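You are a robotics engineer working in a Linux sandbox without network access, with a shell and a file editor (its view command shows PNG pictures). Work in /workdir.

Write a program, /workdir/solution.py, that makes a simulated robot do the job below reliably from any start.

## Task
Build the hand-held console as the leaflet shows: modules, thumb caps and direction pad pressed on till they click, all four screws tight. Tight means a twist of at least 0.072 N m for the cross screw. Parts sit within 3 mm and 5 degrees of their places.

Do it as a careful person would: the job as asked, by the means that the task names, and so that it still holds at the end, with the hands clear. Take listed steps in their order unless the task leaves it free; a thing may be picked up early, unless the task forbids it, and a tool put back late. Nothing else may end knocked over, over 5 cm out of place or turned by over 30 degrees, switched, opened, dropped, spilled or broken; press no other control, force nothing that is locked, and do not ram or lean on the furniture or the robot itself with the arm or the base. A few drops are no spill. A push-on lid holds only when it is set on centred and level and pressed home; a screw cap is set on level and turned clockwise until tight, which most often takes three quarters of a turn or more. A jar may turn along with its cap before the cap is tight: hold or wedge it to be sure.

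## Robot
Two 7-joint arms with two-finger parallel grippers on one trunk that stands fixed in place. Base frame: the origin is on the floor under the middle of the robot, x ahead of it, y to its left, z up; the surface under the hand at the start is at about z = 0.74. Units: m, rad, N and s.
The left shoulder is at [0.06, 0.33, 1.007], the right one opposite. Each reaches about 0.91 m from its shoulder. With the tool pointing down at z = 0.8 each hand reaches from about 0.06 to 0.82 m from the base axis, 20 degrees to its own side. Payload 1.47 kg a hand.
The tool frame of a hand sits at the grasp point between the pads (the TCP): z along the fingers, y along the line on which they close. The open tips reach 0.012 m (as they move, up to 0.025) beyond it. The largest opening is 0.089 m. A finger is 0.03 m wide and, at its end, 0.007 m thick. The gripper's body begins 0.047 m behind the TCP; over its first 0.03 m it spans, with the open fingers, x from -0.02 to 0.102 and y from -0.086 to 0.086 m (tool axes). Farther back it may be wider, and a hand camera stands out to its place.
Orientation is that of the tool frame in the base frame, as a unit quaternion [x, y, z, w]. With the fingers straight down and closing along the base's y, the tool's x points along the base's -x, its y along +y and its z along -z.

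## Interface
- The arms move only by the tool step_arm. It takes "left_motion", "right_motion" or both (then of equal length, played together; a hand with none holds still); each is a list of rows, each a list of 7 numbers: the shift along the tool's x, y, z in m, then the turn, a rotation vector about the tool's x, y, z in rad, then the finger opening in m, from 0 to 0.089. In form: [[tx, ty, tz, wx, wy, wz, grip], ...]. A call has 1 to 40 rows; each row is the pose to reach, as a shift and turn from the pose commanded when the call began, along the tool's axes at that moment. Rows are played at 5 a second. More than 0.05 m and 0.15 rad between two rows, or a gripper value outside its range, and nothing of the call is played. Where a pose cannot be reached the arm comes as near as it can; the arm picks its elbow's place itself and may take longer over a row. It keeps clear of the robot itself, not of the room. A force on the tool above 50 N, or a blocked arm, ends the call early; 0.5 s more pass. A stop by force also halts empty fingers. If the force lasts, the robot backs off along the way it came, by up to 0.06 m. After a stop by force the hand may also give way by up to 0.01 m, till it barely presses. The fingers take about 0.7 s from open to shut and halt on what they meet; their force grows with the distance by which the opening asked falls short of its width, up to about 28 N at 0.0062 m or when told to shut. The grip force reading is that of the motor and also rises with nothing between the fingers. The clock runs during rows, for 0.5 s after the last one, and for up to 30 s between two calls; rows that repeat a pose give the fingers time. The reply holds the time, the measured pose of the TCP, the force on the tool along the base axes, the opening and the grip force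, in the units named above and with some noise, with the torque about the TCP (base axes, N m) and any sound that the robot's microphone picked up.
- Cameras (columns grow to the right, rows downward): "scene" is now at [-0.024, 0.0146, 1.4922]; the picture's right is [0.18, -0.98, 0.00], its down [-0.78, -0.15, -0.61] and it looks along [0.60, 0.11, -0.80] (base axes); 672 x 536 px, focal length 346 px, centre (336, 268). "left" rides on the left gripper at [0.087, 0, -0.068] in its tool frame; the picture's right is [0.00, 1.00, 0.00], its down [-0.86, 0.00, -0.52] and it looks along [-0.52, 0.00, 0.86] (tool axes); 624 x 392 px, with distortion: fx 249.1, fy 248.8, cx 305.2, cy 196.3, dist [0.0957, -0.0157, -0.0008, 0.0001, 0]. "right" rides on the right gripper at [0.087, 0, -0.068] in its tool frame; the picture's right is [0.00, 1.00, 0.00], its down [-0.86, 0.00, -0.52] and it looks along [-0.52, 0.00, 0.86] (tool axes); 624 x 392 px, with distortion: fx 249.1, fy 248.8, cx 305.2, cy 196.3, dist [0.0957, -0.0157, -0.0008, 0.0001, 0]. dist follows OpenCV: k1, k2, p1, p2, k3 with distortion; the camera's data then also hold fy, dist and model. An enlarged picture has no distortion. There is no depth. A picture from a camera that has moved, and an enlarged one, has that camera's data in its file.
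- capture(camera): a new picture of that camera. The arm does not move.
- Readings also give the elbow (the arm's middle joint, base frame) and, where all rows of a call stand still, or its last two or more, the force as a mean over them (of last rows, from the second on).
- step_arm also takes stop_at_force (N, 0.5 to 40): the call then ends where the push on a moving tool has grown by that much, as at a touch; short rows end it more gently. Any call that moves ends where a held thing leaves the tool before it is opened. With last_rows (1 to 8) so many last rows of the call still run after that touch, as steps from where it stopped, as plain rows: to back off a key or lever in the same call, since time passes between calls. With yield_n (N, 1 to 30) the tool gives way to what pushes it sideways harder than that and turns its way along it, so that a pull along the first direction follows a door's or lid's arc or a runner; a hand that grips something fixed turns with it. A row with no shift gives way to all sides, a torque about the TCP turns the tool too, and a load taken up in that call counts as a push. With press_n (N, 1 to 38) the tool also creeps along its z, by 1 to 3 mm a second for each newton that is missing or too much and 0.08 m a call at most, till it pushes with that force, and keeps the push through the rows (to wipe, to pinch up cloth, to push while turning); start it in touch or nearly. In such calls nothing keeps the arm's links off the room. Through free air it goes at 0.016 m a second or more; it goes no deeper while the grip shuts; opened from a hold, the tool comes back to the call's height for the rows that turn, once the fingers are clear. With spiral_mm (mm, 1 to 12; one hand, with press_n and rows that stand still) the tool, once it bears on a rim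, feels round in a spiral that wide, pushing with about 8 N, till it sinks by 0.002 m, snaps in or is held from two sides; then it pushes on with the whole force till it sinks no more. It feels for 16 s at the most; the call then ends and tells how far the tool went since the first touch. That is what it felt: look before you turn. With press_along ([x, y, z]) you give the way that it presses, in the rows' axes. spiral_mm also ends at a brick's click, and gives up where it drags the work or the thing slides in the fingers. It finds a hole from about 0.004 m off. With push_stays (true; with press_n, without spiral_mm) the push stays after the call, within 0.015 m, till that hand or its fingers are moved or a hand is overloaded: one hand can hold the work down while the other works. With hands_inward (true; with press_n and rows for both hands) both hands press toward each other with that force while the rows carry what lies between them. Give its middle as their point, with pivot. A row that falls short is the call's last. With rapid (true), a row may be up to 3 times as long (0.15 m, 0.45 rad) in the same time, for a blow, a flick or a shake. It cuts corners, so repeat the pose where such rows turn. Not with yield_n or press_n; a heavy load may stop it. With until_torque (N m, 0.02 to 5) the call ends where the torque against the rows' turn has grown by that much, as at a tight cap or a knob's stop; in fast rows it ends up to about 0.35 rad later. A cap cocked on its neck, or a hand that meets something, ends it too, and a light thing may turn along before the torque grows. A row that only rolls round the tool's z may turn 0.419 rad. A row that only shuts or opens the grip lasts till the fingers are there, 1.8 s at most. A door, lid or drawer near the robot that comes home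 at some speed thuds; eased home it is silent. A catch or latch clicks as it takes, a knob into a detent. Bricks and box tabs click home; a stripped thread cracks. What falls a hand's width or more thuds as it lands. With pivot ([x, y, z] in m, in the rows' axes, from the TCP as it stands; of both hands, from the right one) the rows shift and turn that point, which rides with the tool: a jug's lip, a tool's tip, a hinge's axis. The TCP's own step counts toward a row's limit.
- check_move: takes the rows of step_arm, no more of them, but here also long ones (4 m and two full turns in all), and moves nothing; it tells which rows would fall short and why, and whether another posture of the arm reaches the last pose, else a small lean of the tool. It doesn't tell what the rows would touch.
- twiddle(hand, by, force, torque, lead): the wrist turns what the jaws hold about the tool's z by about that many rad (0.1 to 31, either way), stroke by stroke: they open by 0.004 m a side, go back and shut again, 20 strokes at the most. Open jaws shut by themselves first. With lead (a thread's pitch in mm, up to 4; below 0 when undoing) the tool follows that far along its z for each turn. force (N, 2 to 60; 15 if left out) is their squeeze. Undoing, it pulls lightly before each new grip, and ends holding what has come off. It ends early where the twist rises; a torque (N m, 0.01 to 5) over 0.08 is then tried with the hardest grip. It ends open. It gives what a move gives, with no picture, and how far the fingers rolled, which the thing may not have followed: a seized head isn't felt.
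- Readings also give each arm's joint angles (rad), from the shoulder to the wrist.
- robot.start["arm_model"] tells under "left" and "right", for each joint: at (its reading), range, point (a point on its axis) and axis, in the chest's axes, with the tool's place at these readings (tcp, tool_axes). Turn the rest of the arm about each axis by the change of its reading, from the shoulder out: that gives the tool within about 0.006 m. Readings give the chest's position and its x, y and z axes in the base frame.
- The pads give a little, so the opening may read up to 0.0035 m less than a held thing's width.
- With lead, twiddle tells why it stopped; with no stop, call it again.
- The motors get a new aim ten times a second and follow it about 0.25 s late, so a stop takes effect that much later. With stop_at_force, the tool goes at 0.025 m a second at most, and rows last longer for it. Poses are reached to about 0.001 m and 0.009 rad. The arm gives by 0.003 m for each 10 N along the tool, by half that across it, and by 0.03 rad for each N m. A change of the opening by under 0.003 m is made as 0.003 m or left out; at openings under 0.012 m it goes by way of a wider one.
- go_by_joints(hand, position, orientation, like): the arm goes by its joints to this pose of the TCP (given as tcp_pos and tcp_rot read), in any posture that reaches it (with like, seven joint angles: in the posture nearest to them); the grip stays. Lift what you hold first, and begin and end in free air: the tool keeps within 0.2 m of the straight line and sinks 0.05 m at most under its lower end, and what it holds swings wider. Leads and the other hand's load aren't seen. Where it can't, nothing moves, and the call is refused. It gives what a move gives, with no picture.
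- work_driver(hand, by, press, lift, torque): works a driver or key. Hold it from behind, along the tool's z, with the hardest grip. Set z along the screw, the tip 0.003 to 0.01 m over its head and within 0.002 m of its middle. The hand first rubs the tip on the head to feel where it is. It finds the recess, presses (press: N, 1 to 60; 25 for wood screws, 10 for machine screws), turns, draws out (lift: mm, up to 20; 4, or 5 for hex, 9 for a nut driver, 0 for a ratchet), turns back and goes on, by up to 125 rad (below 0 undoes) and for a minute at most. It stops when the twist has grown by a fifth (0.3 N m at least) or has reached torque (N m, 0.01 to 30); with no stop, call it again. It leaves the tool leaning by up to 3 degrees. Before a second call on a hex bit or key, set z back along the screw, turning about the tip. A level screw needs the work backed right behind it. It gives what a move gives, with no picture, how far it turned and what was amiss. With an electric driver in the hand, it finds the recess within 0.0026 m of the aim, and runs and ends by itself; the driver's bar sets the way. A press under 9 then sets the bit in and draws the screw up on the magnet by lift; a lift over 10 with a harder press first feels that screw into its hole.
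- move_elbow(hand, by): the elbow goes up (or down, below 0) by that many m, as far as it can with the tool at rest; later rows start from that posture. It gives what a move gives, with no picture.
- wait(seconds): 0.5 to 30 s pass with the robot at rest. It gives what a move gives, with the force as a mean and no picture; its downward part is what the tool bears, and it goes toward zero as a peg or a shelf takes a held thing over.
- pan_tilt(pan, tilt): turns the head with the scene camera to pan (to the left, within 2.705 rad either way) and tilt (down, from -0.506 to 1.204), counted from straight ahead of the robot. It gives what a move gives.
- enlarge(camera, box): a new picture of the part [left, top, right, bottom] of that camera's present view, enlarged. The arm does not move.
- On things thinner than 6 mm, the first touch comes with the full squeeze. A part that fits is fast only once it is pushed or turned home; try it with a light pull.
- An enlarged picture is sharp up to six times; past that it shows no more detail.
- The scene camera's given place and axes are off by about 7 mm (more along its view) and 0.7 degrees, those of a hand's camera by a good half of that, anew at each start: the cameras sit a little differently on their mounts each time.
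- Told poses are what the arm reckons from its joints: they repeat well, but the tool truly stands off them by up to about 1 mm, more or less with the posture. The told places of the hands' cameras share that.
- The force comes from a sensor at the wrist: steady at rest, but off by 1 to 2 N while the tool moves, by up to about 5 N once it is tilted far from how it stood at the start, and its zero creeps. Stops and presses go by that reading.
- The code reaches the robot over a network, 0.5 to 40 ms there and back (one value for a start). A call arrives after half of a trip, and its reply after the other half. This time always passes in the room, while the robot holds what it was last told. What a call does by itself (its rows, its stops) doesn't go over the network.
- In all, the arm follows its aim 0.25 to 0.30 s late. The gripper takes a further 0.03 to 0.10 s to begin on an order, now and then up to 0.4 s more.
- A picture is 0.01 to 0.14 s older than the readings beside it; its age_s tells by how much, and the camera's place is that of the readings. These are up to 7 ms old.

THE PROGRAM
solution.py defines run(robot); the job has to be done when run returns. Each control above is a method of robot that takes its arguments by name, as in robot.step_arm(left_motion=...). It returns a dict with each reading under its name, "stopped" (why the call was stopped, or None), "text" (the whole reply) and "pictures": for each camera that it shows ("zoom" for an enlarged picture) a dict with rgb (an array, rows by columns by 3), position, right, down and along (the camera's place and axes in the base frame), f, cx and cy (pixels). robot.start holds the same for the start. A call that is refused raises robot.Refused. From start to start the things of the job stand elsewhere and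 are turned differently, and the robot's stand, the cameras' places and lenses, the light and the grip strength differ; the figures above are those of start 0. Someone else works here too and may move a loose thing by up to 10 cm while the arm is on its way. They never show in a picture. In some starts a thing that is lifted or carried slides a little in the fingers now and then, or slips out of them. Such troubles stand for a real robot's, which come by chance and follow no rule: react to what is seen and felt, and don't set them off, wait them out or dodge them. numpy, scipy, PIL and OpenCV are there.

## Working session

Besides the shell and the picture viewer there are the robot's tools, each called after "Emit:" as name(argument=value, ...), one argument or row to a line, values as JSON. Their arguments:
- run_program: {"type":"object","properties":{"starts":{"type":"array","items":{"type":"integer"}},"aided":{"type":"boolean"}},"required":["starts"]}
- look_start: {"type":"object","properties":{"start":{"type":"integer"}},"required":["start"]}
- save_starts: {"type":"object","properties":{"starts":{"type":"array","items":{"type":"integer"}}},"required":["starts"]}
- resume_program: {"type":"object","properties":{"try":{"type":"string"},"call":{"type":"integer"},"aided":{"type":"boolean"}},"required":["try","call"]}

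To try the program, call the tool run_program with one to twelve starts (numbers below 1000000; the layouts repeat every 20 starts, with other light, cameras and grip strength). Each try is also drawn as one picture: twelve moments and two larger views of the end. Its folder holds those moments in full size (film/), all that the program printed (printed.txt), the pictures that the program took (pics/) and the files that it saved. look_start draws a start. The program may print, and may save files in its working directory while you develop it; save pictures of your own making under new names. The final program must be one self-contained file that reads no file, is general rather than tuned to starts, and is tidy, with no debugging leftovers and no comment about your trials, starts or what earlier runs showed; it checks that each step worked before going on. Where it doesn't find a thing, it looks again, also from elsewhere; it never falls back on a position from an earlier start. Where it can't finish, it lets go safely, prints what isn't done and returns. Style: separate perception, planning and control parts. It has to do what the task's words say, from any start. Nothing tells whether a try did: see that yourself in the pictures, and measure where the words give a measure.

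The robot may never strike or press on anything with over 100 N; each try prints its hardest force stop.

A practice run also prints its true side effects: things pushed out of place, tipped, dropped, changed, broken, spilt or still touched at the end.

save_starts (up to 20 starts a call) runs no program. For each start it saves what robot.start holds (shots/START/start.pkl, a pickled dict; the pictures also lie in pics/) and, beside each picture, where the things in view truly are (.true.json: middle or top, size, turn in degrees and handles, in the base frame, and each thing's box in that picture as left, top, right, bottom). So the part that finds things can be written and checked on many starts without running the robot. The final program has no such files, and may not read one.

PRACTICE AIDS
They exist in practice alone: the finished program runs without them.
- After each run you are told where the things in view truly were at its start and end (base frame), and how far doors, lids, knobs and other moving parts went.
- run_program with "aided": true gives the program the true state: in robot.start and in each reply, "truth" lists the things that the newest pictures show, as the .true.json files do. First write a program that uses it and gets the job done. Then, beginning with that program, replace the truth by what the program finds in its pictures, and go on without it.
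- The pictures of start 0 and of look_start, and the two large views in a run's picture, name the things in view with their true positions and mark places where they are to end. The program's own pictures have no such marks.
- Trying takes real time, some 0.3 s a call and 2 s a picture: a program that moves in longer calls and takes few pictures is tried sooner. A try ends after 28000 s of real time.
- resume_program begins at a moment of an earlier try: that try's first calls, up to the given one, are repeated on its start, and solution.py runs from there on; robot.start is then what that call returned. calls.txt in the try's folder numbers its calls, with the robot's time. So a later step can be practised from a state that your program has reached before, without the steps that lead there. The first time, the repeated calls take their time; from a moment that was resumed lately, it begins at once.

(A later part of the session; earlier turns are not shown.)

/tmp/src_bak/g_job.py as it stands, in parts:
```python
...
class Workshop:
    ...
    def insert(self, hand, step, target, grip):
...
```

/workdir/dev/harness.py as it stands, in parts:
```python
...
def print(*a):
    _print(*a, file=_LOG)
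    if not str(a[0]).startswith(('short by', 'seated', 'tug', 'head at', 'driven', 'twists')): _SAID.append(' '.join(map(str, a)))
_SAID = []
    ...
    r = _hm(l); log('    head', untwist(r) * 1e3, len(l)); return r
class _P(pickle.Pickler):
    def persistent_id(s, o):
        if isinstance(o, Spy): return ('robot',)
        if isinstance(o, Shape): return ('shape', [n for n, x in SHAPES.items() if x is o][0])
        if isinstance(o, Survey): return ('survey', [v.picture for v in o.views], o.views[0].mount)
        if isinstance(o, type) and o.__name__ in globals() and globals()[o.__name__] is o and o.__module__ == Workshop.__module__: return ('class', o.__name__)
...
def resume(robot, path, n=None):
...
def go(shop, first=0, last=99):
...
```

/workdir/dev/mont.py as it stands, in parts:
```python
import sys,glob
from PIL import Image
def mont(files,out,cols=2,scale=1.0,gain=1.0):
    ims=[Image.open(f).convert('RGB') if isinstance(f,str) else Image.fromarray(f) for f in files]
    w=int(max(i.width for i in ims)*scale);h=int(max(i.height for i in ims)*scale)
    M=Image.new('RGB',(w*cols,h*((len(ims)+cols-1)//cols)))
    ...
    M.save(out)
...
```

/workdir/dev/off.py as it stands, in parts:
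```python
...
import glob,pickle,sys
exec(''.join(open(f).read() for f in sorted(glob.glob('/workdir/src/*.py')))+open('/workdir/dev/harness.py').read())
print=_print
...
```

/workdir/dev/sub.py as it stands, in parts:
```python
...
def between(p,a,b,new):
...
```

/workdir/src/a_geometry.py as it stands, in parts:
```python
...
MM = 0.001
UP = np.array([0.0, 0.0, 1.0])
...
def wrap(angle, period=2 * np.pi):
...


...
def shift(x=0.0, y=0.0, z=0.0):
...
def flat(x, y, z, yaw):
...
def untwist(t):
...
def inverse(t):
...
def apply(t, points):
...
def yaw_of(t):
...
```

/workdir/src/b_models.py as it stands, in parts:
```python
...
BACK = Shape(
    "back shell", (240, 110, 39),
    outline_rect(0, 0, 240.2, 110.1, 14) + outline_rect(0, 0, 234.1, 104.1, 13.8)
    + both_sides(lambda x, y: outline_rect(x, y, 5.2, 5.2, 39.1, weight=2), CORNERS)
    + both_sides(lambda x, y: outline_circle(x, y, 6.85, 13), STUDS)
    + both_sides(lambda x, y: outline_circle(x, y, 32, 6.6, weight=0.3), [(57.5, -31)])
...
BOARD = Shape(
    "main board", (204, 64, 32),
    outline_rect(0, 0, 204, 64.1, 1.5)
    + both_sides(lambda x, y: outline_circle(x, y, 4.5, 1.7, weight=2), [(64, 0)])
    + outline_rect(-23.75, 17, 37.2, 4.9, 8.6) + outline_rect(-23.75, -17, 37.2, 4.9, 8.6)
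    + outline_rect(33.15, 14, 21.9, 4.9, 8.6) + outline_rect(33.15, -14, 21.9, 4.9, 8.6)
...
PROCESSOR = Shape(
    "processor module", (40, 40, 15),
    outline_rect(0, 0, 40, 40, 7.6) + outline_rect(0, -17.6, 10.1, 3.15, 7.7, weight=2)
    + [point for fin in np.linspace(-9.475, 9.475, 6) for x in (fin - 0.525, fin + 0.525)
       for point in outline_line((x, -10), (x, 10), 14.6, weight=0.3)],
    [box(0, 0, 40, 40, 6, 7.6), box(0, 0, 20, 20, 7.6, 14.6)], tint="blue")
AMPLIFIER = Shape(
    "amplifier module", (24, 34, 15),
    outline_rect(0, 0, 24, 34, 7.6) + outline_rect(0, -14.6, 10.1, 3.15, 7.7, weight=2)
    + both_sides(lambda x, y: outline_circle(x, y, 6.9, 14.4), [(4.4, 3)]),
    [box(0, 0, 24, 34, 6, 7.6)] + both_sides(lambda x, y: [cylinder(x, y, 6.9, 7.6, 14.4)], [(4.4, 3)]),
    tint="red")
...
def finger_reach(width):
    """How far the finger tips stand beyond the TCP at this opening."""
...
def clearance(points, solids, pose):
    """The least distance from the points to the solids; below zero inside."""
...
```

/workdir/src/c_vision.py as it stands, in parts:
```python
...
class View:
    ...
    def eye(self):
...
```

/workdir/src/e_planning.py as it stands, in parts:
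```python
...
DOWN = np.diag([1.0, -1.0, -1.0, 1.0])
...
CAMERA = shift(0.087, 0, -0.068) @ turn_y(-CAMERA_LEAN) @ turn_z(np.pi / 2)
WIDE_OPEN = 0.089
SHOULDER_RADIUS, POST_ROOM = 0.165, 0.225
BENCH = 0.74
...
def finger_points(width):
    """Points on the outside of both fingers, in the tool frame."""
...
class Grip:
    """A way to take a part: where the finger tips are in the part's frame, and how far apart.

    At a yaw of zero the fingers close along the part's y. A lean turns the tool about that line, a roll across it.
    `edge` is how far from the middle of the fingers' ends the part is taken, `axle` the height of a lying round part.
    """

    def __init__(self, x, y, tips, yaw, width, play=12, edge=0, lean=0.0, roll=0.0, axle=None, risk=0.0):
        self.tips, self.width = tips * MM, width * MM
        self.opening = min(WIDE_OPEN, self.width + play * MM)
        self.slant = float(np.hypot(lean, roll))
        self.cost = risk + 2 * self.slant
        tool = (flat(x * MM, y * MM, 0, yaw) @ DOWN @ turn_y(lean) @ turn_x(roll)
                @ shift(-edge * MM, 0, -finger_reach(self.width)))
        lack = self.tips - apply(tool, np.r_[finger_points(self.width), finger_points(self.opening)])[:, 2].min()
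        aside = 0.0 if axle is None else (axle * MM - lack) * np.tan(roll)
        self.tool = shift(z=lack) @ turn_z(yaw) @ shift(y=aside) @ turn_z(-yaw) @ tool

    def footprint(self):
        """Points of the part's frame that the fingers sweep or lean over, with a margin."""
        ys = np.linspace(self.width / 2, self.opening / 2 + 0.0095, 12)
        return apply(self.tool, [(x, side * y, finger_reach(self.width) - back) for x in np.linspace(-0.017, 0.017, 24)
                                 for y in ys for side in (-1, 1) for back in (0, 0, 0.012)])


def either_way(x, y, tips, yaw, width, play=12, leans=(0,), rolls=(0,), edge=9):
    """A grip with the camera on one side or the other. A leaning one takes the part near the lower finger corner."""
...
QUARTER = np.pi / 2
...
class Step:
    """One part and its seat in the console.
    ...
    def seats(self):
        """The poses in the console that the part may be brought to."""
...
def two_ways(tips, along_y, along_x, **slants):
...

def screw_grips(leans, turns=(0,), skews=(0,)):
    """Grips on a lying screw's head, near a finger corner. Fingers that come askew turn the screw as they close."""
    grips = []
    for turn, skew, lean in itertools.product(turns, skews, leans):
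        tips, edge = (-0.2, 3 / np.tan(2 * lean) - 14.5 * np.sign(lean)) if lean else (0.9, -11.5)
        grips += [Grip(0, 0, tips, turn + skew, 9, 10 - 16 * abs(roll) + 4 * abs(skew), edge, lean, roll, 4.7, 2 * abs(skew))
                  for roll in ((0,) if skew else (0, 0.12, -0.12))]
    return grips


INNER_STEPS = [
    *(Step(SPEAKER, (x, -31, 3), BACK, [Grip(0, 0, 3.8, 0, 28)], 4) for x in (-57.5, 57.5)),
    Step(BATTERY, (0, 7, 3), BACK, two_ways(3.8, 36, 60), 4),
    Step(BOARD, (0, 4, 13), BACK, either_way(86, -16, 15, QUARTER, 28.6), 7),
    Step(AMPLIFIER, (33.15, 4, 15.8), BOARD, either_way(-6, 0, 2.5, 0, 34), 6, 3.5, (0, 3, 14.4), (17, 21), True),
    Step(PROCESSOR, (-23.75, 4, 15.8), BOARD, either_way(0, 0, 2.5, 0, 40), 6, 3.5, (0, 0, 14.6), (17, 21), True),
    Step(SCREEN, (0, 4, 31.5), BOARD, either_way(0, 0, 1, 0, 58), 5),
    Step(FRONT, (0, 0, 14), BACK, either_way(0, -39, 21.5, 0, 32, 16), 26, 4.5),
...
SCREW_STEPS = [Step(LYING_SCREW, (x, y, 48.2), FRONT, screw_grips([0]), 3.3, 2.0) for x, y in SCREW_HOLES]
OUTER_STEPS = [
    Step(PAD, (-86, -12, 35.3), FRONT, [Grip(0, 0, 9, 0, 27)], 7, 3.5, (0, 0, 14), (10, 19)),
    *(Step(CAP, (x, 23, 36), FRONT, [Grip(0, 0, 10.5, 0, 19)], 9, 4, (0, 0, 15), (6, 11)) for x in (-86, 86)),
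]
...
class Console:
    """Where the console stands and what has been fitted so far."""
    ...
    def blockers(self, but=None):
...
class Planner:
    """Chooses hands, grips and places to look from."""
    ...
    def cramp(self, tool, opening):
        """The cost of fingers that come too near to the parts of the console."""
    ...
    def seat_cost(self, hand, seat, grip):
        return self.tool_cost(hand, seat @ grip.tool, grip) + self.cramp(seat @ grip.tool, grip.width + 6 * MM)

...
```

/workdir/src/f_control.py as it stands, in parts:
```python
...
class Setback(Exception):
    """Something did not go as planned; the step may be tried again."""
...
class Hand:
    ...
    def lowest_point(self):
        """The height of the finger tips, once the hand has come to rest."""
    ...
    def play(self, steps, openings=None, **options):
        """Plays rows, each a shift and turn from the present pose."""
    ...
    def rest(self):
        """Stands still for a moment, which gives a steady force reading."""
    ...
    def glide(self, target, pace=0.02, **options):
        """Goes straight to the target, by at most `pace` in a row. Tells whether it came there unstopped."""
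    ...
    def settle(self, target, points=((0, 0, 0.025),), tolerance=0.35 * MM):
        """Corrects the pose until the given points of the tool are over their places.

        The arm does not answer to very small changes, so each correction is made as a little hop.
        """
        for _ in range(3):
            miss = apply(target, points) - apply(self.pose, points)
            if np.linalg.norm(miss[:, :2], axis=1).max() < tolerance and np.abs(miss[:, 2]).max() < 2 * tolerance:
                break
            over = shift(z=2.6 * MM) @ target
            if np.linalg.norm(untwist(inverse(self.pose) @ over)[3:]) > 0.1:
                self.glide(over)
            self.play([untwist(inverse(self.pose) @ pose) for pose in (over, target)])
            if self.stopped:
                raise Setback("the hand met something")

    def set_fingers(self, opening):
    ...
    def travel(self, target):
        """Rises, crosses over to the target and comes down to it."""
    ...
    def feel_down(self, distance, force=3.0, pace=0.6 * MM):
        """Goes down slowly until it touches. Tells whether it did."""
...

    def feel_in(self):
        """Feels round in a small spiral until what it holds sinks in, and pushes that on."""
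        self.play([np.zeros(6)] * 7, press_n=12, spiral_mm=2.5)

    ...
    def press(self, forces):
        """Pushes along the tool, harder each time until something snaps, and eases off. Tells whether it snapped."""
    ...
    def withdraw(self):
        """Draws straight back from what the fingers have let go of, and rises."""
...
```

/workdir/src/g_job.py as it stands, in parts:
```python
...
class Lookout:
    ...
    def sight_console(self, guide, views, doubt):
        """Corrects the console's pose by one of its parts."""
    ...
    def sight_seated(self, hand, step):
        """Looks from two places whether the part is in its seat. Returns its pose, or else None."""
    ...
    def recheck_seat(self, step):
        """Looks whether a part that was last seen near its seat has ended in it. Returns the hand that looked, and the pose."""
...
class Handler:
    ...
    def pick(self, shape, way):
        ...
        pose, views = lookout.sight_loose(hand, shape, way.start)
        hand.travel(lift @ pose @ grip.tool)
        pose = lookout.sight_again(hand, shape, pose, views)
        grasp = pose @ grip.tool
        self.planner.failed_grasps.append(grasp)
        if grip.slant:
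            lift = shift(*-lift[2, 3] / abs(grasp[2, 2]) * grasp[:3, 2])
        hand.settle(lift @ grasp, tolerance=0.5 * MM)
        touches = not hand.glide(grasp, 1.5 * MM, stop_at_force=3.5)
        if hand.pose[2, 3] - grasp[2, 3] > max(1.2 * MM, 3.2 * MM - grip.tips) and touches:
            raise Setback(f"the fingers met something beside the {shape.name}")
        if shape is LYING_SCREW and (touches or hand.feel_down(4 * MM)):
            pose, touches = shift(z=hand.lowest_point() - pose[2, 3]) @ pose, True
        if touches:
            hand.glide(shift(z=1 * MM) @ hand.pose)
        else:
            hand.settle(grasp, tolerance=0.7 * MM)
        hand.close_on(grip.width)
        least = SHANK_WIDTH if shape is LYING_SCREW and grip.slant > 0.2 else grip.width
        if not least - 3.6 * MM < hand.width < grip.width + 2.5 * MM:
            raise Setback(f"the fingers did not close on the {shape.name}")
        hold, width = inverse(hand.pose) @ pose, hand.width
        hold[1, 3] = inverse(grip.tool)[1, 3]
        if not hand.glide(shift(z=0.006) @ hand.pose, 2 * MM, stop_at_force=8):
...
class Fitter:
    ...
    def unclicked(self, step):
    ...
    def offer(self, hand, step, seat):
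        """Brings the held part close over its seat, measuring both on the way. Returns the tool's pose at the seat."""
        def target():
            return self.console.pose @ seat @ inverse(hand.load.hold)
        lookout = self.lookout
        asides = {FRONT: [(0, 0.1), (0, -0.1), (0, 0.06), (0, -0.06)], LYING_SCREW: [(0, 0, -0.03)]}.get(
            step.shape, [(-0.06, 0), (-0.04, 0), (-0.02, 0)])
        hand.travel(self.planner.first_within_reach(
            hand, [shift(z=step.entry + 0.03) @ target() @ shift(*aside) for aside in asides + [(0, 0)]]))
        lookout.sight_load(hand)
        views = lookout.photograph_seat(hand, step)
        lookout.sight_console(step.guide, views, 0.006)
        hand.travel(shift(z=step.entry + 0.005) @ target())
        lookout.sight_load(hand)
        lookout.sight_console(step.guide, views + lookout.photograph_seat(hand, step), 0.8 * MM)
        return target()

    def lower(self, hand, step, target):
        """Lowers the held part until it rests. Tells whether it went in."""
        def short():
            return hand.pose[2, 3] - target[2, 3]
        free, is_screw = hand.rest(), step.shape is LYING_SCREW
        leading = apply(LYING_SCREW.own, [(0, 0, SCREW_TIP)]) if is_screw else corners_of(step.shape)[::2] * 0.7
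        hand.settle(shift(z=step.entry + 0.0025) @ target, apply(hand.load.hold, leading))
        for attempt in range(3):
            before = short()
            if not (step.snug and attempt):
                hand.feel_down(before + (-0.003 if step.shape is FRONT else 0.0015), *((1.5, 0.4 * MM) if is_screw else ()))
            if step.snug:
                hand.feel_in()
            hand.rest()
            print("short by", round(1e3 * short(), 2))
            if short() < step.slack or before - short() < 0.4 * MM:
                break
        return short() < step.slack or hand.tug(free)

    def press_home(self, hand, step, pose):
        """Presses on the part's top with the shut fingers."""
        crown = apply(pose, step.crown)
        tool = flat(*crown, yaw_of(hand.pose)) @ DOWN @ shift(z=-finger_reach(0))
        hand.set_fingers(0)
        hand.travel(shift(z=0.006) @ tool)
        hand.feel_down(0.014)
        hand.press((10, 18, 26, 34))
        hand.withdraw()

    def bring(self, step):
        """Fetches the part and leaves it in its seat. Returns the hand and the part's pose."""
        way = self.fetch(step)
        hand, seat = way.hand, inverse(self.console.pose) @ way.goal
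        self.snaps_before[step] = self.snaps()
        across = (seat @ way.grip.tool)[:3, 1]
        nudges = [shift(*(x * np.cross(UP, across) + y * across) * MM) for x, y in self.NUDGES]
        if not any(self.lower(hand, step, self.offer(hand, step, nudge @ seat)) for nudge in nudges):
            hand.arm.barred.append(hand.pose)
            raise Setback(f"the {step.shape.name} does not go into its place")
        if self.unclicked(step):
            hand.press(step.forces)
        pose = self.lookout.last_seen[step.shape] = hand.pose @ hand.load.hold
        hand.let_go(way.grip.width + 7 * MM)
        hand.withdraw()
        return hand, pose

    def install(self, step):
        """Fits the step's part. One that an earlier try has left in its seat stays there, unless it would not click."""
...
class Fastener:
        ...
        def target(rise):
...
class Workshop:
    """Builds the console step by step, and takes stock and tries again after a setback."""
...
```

View /workdir/pics/m.png

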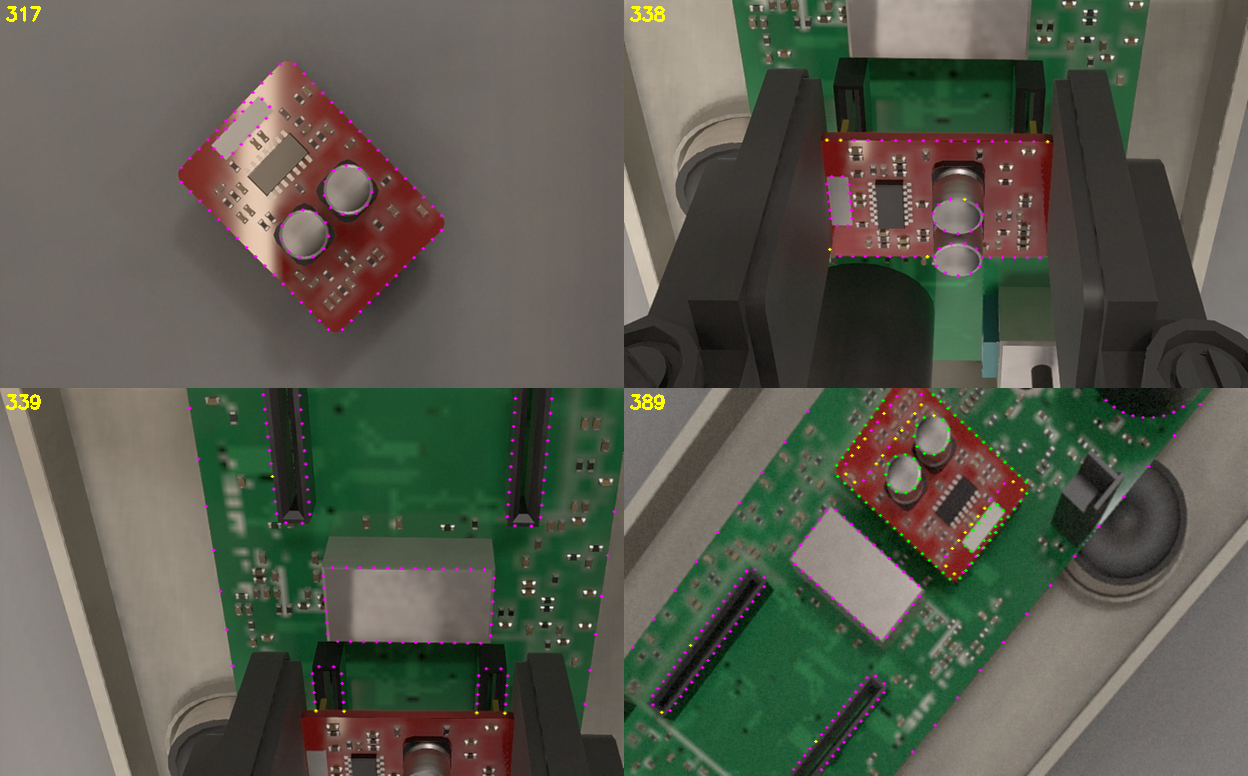

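```bash
cd /workdir; cat > dev/m5.py <<'E'
def main(robot):
    shop = resume(robot, '052_start28/ck_5.pkl')
    step = INNER_STEPS[4]; f = shop.fitter; hand = shop.hands[1]
    shop.console.fitted.pop()
    pose = shop.console.pose @ step.seat
    crown = apply(pose, step.crown)
    tool = flat(*crown, yaw_of(pose) + (0 if abs(wrap(yaw_of(hand.pose) - yaw_of(pose))) < 1.57 else np.pi)) @ DOWN @ shift(z=-finger_reach(0))
    hand.set_fingers(0)
    hand.travel(shift(z=0.008) @ tool)
    hand.feel_down(0.014); hand.rest()
    print('touch', (hand.pose[2, 3] - tool[2, 3]) * 1e3)
    for force in (5, 10, 18, 26, 34, 18, 5, 1):
        hand.play([np.zeros(6)] * 7, press_n=force, yield_n=1)
        print(force, round((hand.pose[2, 3] - tool[2, 3]) * 1e3, 2), hand.force, hand.moment * 1e3, hand.snaps)
    hand.withdraw()
    shop.lookout.sight_seated(hand, step)
E
./mk m5
```

```text
(no output)
```

Emit:
resume_program(
  try="052_start28",
  call=393,
)

```text
start 28: the program ran to its end; ended at 483 s after 22 calls; force stops 0; side effects: none; picture: runs/053_start28/film.png
truly, at the start (base frame, m): beige back shell middle [0.566, 0.117, 0.76], turned 97.0 degrees; silver flat battery middle [0.388, -0.272, 0.745], turned 86.0 degrees; green main board middle [0.699, 0.09, 0.77], turned -100.0 degrees; black screen middle [0.697, 0.279, 0.757], turned -69.0 degrees; teal front shell middle [0.538, 0.416, 0.754], turned 68.0 degrees; round speaker middle [0.4, 0.16, 0.744], turned 9.0 degrees; round speaker middle [0.523, -0.262, 0.744], turned 115.0 degrees; blue processor module middle [0.599, -0.247, 0.747], turned -32.0 degrees; red amplifier module middle [0.434, -0.05, 0.747], turned 50.0 degrees; black thumb cap middle [0.516, -0.081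, 0.748], turned -112.0 degrees; black thumb cap middle [0.582, -0.374, 0.748], turned 127.0 degrees; orange direction pad middle [0.517, -0.133, 0.747], turned 131.0 degrees; cross screw middle [0.707, -0.33, 0.744], turned 129.0 degrees; cross screw middle [0.423, -0.174, 0.744], turned -19.0 degrees; cross screw middle [0.607, -0.106, 0.744], turned 37.0 degrees; cross screw middle [0.499, -0.035, 0.744], turned -74.0 degrees
truly, at the end (base frame, m): beige back shell middle [0.323, -0.042, 0.76], turned 97.0 degrees; silver flat battery middle [0.315, -0.043, 0.748], turned 97.0 degrees; green main board middle [0.319, -0.043, 0.769], turned 97.0 degrees; black screen middle [0.697, 0.279, 0.757], turned -69.0 degrees; teal front shell middle [0.538, 0.416, 0.754], turned 68.0 degrees; round speaker middle [0.361, -0.096, 0.747], turned 44.0 degrees; round speaker middle [0.347, 0.019, 0.747], turned 122.0 degrees; blue processor module middle [0.599, -0.247, 0.747], turned -32.0 degrees; red amplifier module middle [0.315, -0.01, 0.763], turned 97.0 degrees; black thumb cap middle [0.516, -0.081, 0.748], turned -112.0 degrees; orange direction pad middle [0.517, -0.133, 0.747], turned 131.0 degrees; cross screw middle [0.707, -0.33, 0.744], turned 129.0 degrees; cross screw middle [0.423, -0.174, 0.744], turned -19.0 degrees; cross screw middle [0.607, -0.106, 0.744], turned 37.0 degrees; cross screw middle [0.499, -0.035, 0.744], turned -74.0 degrees; screw block middle [0.654, -0.135, 0.747], turned -90.0 degrees
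touch 1.223420137139164
5 1.02 [-0.6 -0.2  5.9] [-40. -30.  20.] 0
10 0.02 [0.  0.3 9.1] [-10. -20.  30.] 0
18 -0.18 [-1.1  1.  16.1] [  0. -40. -10.] 0
26 -0.38 [-0.9 -0.6 25.3] [-50. -80.  10.] 0
34 -0.48 [-1.1 -0.9 34.2] [-120. -100.   10.] 0
18 -0.28 [-0.2  1.8 18.9] [-10. -30.  20.] 0
5 0.02 [0.1 0.8 3.9] [  0. -70.   0.] 0
1 0.22 [-0.3  0.5  0.4] [-50. -50.   0.] 0
```

```bash
cd /workdir; tail -4 runs/053_start28/log.txt | cut -c1-200; python3 dev/pr.py 052_start23 052_start26 052_start28 052_start31 052_start32 2>&1 | tail -40; cat dev/pr.py
```

```text
  #413 t483 r0.6 step r 3x[-69.96  -0.26  -0.01   3.24  -0.08  -0.35  89.  ]  p [317.9 -79.3 847.1] F [-0.1  0.3  0.4] M [-40. -30.   0.] w88.8 g0  
    track main board [411, 412, 414, 415] (319.3 -42.2 751.6 yaw 97.0 tilt 0.2) q0.76 s282  moved [-2.97  1.77  0.07 -2.68 -0.44  2.75]
    seated_fit amplifier module [411, 412, 414, 415] (315.2 -9.4 754.5 yaw 96.8 tilt 0.8) q0.92 s397  moved [-0.13  0.03  0.04  1.26 14.15 -3.33]
seated amplifier module [-0.13  0.03  0.04  1.26 14.15 -3.33] 0.92
Traceback (most recent call last):
  File "/workdir/dev/pr.py", line 16, in <module>
    if m and int(m[1])>=10 and int(m[1]) not in (25,15) or (m and int(m[1])==6): out+=' %s:%.1f'%(m[1],z-z0)
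                                                                                                       ~^~~
TypeError: unsupported operand type(s) for -: 'float' and 'NoneType'
import sys,re,glob
for f in sorted(sum([glob.glob(f'/workdir/runs/{r}*/log.txt') for r in sys.argv[1:]],[])):
    cur=None;out=''
    for l in open(f):
        m=re.match(r'> lower (\w+) (.*) \(',l)
        if m:
            if cur: print(out)
            cur=m[2] if m[2].split()[0] in('amplifier','processor','direction','thumb') else None; out=f.split('/')[-2]+' '+m[2][:4];z0=None;continue
        if not cur: continue
        m=re.search(r'p \[ *([-\d.]+) +([-\d.]+) +([-\d.]+) *\]',l)
        if m: z=float(m[3])
        if l.startswith('short by'): out+=' sb'+l.split()[2]; z0=z
        if l.startswith('> press_home'): out+=' |'
        if 'stop_at_force' in l and '|' in out: z0=z
        m=re.search(r"'press_n': (\d+)",l)
        if m and int(m[1])>=10 and int(m[1]) not in (25,15) or (m and int(m[1])==6): out+=' %s:%.1f'%(m[1],z-z0)
        if 'heard' in l: out+='*'
        if l.startswith(('seated','setback')): print(out+' '+l[:7]);cur=None
```

```bash
cd /workdir; cat dev/sub.py; cat dev/load.py | head -30; cat > /tmp/c.py <<'E'
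exec(open('/workdir/dev/load.py').read())
c = Console(); c.pose = np.eye(4); c.fitted=[(BACK,np.eye(4))]
P = Planner([], None, c)
INNER_STEPS[4].grips += either_way(0,0,7.6,QUARTER,15.7)
INNER_STEPS[5].grips += two_ways(7.6,20,20)
def cl(tool, opening):
    f = apply(tool, finger_points(opening)) + 1.5*MM*UP
    return min(clearance(f,*b) for b in c.blockers())*1e3
for st in INNER_STEPS+SCREW_STEPS[:1]+OUTER_STEPS:
    for g in st.grips:
        r=[[cl(s@g.tool@shift(dx*MM), g.width+6*MM) for dx in (0,3,-3,7,-7)] for s in st.seats()]
        r=np.array(r); k=np.argsort(-r[:,0])
        print(st.shape.name, round(g.width*1e3,1), np.round(r[k[0]],1), np.round(r[k[-1]],1))
    c.fitted.append((st.shape.body, st.seat))
E
python3 /tmp/c.py
```

```text
def sub(p,a,b):
    p='/workdir/'+(p if '/' in p else __import__('glob').glob('/workdir/src/'+p+'*')[0][9:])
    s=open(p).read(); assert s.count(a)==1,(p,a,s.count(a)); open(p,'w').write(s.replace(a,b))
def between(p,a,b,new):
    p='/workdir/'+(p if '/' in p else __import__('glob').glob('/workdir/src/'+p+'*')[0][9:])
    s=open(p).read(); assert s.count(a)==1,(p,a,s.count(a)); i=s.index(a); j=s.index(b,i+1) if b else len(s); open(p,'w').write(s[:i]+new+s[j:])
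import sys,pickle,glob,time,json;sys.path.insert(0,'/workdir/dev')
for _f in sorted(glob.glob('/workdir/src/*.py')): exec(compile(open(_f).read(),_f,'exec'))
from mont import mont
np.set_printoptions(precision=2,suppress=True,linewidth=200)
def truth(s):
    T={}
    for c in ['scene','left','right']:
        for t in json.load(open(f'/workdir/shots/{s%20}/pics/000_{c}.true.json'))['things']: T[(t['name'],tuple(t['centre']))]=t
    return list(T.values())
def bright(rgb): return (255*(rgb/255)**.7).astype(np.uint8)
def overlay(shape,pose,v,im=None,col=(255,0,255)):
    im=bright(v.rgb) if im is None else im
    P=edge_matches(shape,pose,v,.0005)
    for u,w in zip(v.project(P[0])[0],P[3]): cv2.circle(im,(int(u[0]*8),int(u[1]*8)),8,col if w>0 else (255,255,0),-1,cv2.LINE_AA,3)
    return im
def fmt(X): return '(%.1f %.1f %.1f yaw %.1f tilt %.1f)'%(*(X[:3,3]*1e3),np.degrees(yaw_of(X)),np.degrees(tilt_of(X)))
def planpic(p): return np.clip(p.image.transpose(1,0,2)[::-1,::-1],0,255).astype(np.uint8)
speaker 28.0 [ 4.9  3.   4.9 -1.   5. ] [-1.4 -1.4 -1.4 -1.1 -1.4]
speaker 28.0 [ 4.9  4.9  3.   5.  -1. ] [-1.4 -1.4 -1.4 -1.1 -1.4]
battery 36.0 [ 1.6 -1.3 -1.3 -2.1 -2.1] [ 1.6 -1.3 -1.3 -2.1 -2.1]
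battery 36.0 [ 1.6 -1.3 -1.3 -2.1 -2.1] [ 1.6 -1.3 -1.3 -2.1 -2.1]
battery 60.0 [6.6 6.6 6.6 6.6 6.6] [6.6 6.6 6.6 6.6 6.6]
battery 60.0 [6.6 6.6 6.6 6.6 6.6] [6.6 6.6 6.6 6.6 6.6]
main board 28.6 [12.6 15.6  9.6 16.9  5.6] [12.6 15.6  9.6 16.9  5.6]
main board 28.6 [12.6  9.6 15.6  5.6 16.9] [12.6  9.6 15.6  5.6 16.9]
amplifier module 34.0 [ 0.8 -2.1  3.6 -3.1  3.6] [ 0.8 -2.1  3.6 -3.1  3.6]
amplifier module 34.0 [ 0.8  3.6 -2.2  3.6 -3.2] [ 0.8  3.6 -2.2  3.6 -3.2]
amplifier module 15.7 [ 1.  1.  1.  0. -0.] [ 1.  1.  1.  0. -0.]
amplifier module 15.7 [ 1.  1.  1. -0.  0.] [ 1.  1.  1. -0.  0.]
processor module 40.0 [ 3.5  3.5  1.3  3.5 -2.7] [ 3.5  3.5  1.3  3.5 -2.7]
processor module 40.0 [ 3.5  1.2  3.5 -2.7  3.5] [ 3.5  1.2  3.5 -2.7  3.5]
processor module 20.0 [3.4 3.4 2.4 3.4 2. ] [3.4 3.4 2.4 3.4 2. ]
processor module 20.0 [3.4 2.4 3.4 2.  3.4] [3.4 2.4 3.4 2.  3.4]
processor module 20.0 [ 4.3  3.4  3.4 -0.   0. ] [ 4.3  3.4  3.4 -0.   0. ]
processor module 20.0 [ 4.3  3.4  3.4  0.  -0. ] [ 4.3  3.4  3.4  0.  -0. ]
screen 58.0 [16.9 16.9 16.9 16.9 16.9] [16.9 16.9 16.9 16.9 16.9]
screen 58.0 [16.9 16.9 16.9 16.9 16.9] [16.9 16.9 16.9 16.9 16.9]
front shell 32.0 [-0. -0. -0. -0. -0.] [-0. -0. -0. -0. -0.]
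front shell 32.0 [-0. -0. -0. -0. -0.] [-0. -0. -0. -0. -0.]
screw 9.0 [ 3.8  6.6  1.  10.4 -2.8] [ 3.8  6.6  1.  10.4 -2.8]
screw 9.0 [ 4.1  6.9  1.3 10.7 -2. ] [ 3.8  6.7  1.  10.5 -2.8]
screw 9.0 [ 4.1  6.9  1.3 10.7 -2. ] [ 3.8  6.7  1.  10.5 -2.8]
direction pad 27.0 [4.1 4.1 4.1 4.1 4.1] [4.1 4.1 4.1 4.1 4.1]
thumb cap 19.0 [6.1 6.1 6.1 6.1 6.1] [-0.8 -0.8  0.1 -0.8  1.4]
thumb cap 19.0 [6.1 6.1 6.1 6.1 5.8] [3.1 3.1 3.7 3.1 5.8]
```

```bash
cd /workdir; cat > /tmp/e.py <<'E'
import sys; sys.path.insert(0,'dev'); from sub import *
sub('e_','''    Step(AMPLIFIER, (33.15, 4, 15.8), BOARD, either_way(-6, 0, 2.5, 0, 34), 6, 3.5, (0, 3, 14.4), (17, 21), True),
    Step(PROCESSOR, (-23.75, 4, 15.8), BOARD, either_way(0, 0, 2.5, 0, 40), 6, 3.5, (0, 0, 14.6), (17, 21), True),
''','''    Step(AMPLIFIER, (33.15, 4, 15.8), BOARD, bearing_on(7.6, QUARTER, 15.7), 6, 3.5, (0, 0, 14.4), (18, 26, 34), True),
    Step(PROCESSOR, (-23.75, 4, 15.8), BOARD, bearing_on(7.6, 0, 20), 6, 3.5, (0, 0, 14.6), (18, 26, 34), True),
''')
sub('e_','''def screw_grips(''','''def bearing_on(face, yaw, width):
    """Grips on what stands out of a module, with the fingers' ends on its face, so that it is pushed in level."""
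    return [Grip(0, 0, face, yaw + turn, width, bearing=True) for turn in (0, np.pi)]


def screw_grips(''')
sub('e_','''axle=None, risk=0.0):
        self.tips, self.width = tips * MM, width * MM
''','''axle=None, risk=0.0, bearing=False):
        self.tips, self.width, self.bearing = tips * MM, width * MM, bearing
''')
sub('e_','''`axle` the height of a lying round part.
''','''`axle` the height of a lying round part.
    In a `bearing` grip the fingers' ends are set on the part.
''')
sub('e_','''self.cramp(seat @ grip.tool, grip.width + 6 * MM)''','''self.cramp(seat @ grip.tool, grip.width + RELEASE)''')
sub('e_','''WIDE_OPEN = 0.089
''','''WIDE_OPEN, RELEASE = 0.089, 6.5 * MM
''')
sub('g_','''        touches = not hand.glide(grasp, 1.5 * MM, stop_at_force=3.5)
''','''        touches = not hand.glide(shift(z=1.5 * MM * grip.bearing) @ grasp, 1.5 * MM, stop_at_force=3.5)
''')
sub('g_','''        if touches:
            hand.glide(shift(z=1 * MM) @ hand.pose)
''','''        if grip.bearing:
            hand.feel_down(3.5 * MM, 1.5, 0.4 * MM)
            pose = shift(z=hand.lowest_point() - grip.tips - pose[2, 3]) @ pose
        elif touches:
            hand.glide(shift(z=1 * MM) @ hand.pose)
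''')
sub('g_','''        lookout.sight_console(step.guide, views, 0.006)
''','''        lookout.sight_console(step.guide, views, 0.006)
        opening, planned = hand.load.grip.width + RELEASE, self.console.pose @ seat @ hand.load.grip.tool
        if self.planner.cramp(target(), opening) > max(1.8, self.planner.cramp(planned, opening) + 1):
            raise Setback(f"the {step.shape.name} has slid in the fingers")
''')
sub('g_','''            if step.snug:
                hand.feel_in()
''','''            if step.snug:
                hand.feel_in(searching=attempt > 0)
''')
sub('g_','''            if short() < step.slack or before - short() < 0.4 * MM:
''','''            if short() < step.slack or (before - short() < 0.4 * MM and attempt >= step.snug):
''')
sub('g_','way.grip.width + 7 * MM','way.grip.width + RELEASE')
between('f_','    def feel_in(self):','    def tug','''    def feel_in(self, searching):
        """Pushes what it holds into a tight place; while `searching` it first feels round in a small spiral."""
        self.play([np.zeros(6)] * 7, **({"press_n": 14, "spiral_mm": 2.5} if searching else {"press_n": 17}))

''')
sub('f_','''            self.play([untwist(inverse(self.pose) @ pose) for pose in (over, target)])
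''','''            self.play([untwist(inverse(self.pose) @ pose) for pose in (over, target)], stop_at_force=6)
''')
between('g_','    def press_home(','    def bring(','''    def press_home(self, hand, step, pose):
        """Presses on the part's top with the shut fingers."""
        yaw = yaw_of(pose) + wrap(yaw_of(hand.pose) - yaw_of(pose), np.pi) if step.snug else yaw_of(hand.pose)
        tool = flat(*apply(pose, step.crown), yaw) @ DOWN @ shift(z=-finger_reach(0))
        hand.set_fingers(0)
        hand.travel(shift(z=0.012) @ tool)
        hand.feel_down(0.02, pace=1 * MM)
        hand.press((10, 18, 26, 34))
        hand.withdraw()

''')
E
python3 /tmp/e.py; grep -n "def install" -A18 src/g_job.py
```

```text
466:    def install(self, step):
467-        """Fits the step's part. One that an earlier try has left in its seat stays there, unless it would not click."""
468-        hand, pose = self.lookout.recheck_seat(step) if step in self.snaps_before else (None, None)
469-        if pose is None:
470-            hand, pose = self.bring(step)
471-        if self.unclicked(step):
472-            self.press_home(hand, step, pose)
473-        if self.unclicked(step):
474-            del self.snaps_before[step]
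475-            raise Setback(f"the {step.shape.name} does not click home")
476-        if self.lookout.sight_seated(hand, step) is None:
477-            raise Setback(f"the {step.shape.name} does not sit in its place")
478-        self.console.fitted.append((step.shape.body, step.seat))
479-        self.lookout.last_seen.pop(step.shape)
480-
481-
482-class Fastener:
483-    """Works with the screwdriver. One hand takes it by the neck, the other takes it over from behind and drives."""
484-
```

```bash
cd /workdir; cat > /tmp/e.py <<'E'
import sys; sys.path.insert(0,'dev'); from sub import *
between('g_','    def press_home(','    def bring(','''    def press_home(self, hand, step, pose):
        """Presses on the part's top with the shut fingers. Tells whether that ends at the height it should."""
        yaw = yaw_of(pose) + wrap(yaw_of(hand.pose) - yaw_of(pose), np.pi) if step.snug else yaw_of(hand.pose)
        tool = flat(*apply(pose, step.crown), yaw) @ DOWN @ shift(z=-finger_reach(0))
        hand.set_fingers(0)
        hand.travel(shift(z=0.012) @ tool)
        hand.feel_down(0.02, pace=1 * MM)
        hand.press((10, 18, 26, 34) if self.unclicked(step) else (10, 18))
        miss = hand.lowest_point() - apply(self.console.pose @ step.seat, step.crown)[2]
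        print("crown", miss * 1e3)
        hand.withdraw()
        return abs(miss) < 2 * MM

''')
between('g_','    def install(','class Fastener','''    def install(self, step):
        """Fits the step's part. One that an earlier try has left in its seat stays there, unless it would not click."""
        hand, pose = self.lookout.recheck_seat(step) if step in self.snaps_before else (None, None)
        fast = hand is not None and step.forces and not self.unclicked(step)
        if pose is None and not fast:
            hand, pose = self.bring(step)
        if self.unclicked(step):
            self.press_home(hand, step, pose)
        if self.unclicked(step):
            del self.snaps_before[step]
            raise Setback(f"the {step.shape.name} does not click home")
        if self.lookout.sight_seated(hand, step) is None and not (
                step.forces and self.press_home(hand, step, self.console.pose @ step.seat)):
            if fast:
                del self.snaps_before[step]
            raise Setback(f"the {step.shape.name} does not sit in its place")
        self.console.fitted.append((step.shape.body, step.seat))
        self.lookout.last_seen.pop(step.shape)


''')
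sub('d'+'ev/harness.py',"'short by', 'seated',","'short by', 'crown', 'seated',")
E
python3 /tmp/e.py; cat > dev/m2.py <<'E'
def main(robot):
    # resumes at the checkpoint named in dev/ck.txt: "RUN K LAST"
    name, k, last = open('/workdir/dev/ck.txt').read().split()
    Workshop.TRIES = 3
    go(resume(robot, '%s*/ck_%s.pkl' % (name, k)), int(k) + 1, int(last))
E
sed -i 's/\^tug\\|/^tug\\|^crown\\|/' sm; echo "052_start30 4 6" > dev/ck.txt; ./mk m2; python3 - <<'E'
import re
s=open('/workdir/dev/harness.py').read()
i=s.index('class _P(')
print(s[i:i+900])
E
```

```text
class _P(pickle.Pickler):
    def persistent_id(s, o):
        if isinstance(o, Spy): return ('robot',)
        if isinstance(o, Shape): return ('shape', [n for n, x in SHAPES.items() if x is o][0])
        if isinstance(o, Survey): return ('survey', [v.picture for v in o.views], o.views[0].mount)
        if isinstance(o, type) and o.__name__ in globals() and globals()[o.__name__] is o and o.__module__ == Workshop.__module__: return ('class', o.__name__)
def checkpoint(shop, tag):
    with open('ck_%s.pkl' % tag, 'wb') as f: _P(f).dump((shop.robot.n, shop))
    log('CHECKPOINT', tag, 'call', shop.robot.n)
def restore(robot, path):
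    spy = Spy(robot)
    class U(pickle.Unpickler):
        def persistent_load(s, p):
            return spy if p[0] == 'robot' else SHAPES[p[1]] if p[0] == 'shape' else globals()[p[1]] if p[0] == 'class' else Survey([View(x, *p[2:]) for x in p[1]], BENCH)
   
```

Emit:
resume_program(
  try="052_start30",
  call=272,
)

```text
start 30: the program ran to its end; ended at 545 s after 183 calls; force stops 0; side effects: none; picture: runs/054_start30/film.png
truly, at the start (base frame, m): beige back shell middle [0.564, 0.065, 0.76], turned -90.0 degrees; silver flat battery middle [0.431, -0.026, 0.745], turned 174.0 degrees; green main board middle [0.416, 0.12, 0.756], turned -76.0 degrees; black screen middle [0.685, 0.266, 0.757], turned -67.0 degrees; teal front shell middle [0.696, 0.426, 0.754], turned 13.0 degrees; round speaker middle [0.445, -0.104, 0.744], turned 93.0 degrees; round speaker middle [0.377, -0.228, 0.744], turned -121.0 degrees; blue processor module middle [0.535, -0.247, 0.747], turned 151.0 degrees; red amplifier module middle [0.527, -0.407, 0.747], turned -136.0 degrees; black thumb cap middle [0.401, -0.333, 0.748], turned -8.0 degrees; black thumb cap middle [0.444, -0.368, 0.748], turned -108.0 degrees; orange direction pad middle [0.515, -0.128, 0.747], turned -39.0 degrees; cross screw middle [0.651, 0.007, 0.744], turned -11.0 degrees; cross screw middle [0.353, -0.126, 0.744], turned -72.0 degrees; cross screw middle [0.635, -0.22, 0.744], turned -107.0 degrees; cross screw middle [0.591, -0.112, 0.744], turned -23.0 degrees
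truly, at the end (base frame, m): beige back shell middle [0.563, 0.062, 0.76], turned -87.0 degrees; silver flat battery middle [0.572, 0.062, 0.748], turned -87.0 degrees; green main board middle [0.567, 0.061, 0.769], turned -86.0 degrees; black screen middle [0.685, 0.266, 0.757], turned -67.0 degrees; teal front shell middle [0.696, 0.426, 0.754], turned 13.0 degrees; round speaker middle [0.536, 0.002, 0.747], turned 66.0 degrees; round speaker middle [0.529, 0.117, 0.747], turned -54.0 degrees; blue processor module middle [0.565, 0.085, 0.763], turned -86.0 degrees; red amplifier module middle [0.569, 0.028, 0.763], turned -86.0 degrees; black thumb cap middle [0.401, -0.333, 0.748], turned -8.0 degrees; black thumb cap middle [0.444, -0.368, 0.748], turned -108.0 degrees; orange direction pad middle [0.515, -0.128, 0.747], turned -39.0 degrees; cross screw middle [0.651, 0.007, 0.744], turned -11.0 degrees; cross screw middle [0.353, -0.126, 0.744], turned -72.0 degrees; cross screw middle [0.635, -0.22, 0.744], turned -107.0 degrees; cross screw middle [0.591, -0.112, 0.744], turned -23.0 degrees
setback: the processor module does not click home
DONE
```

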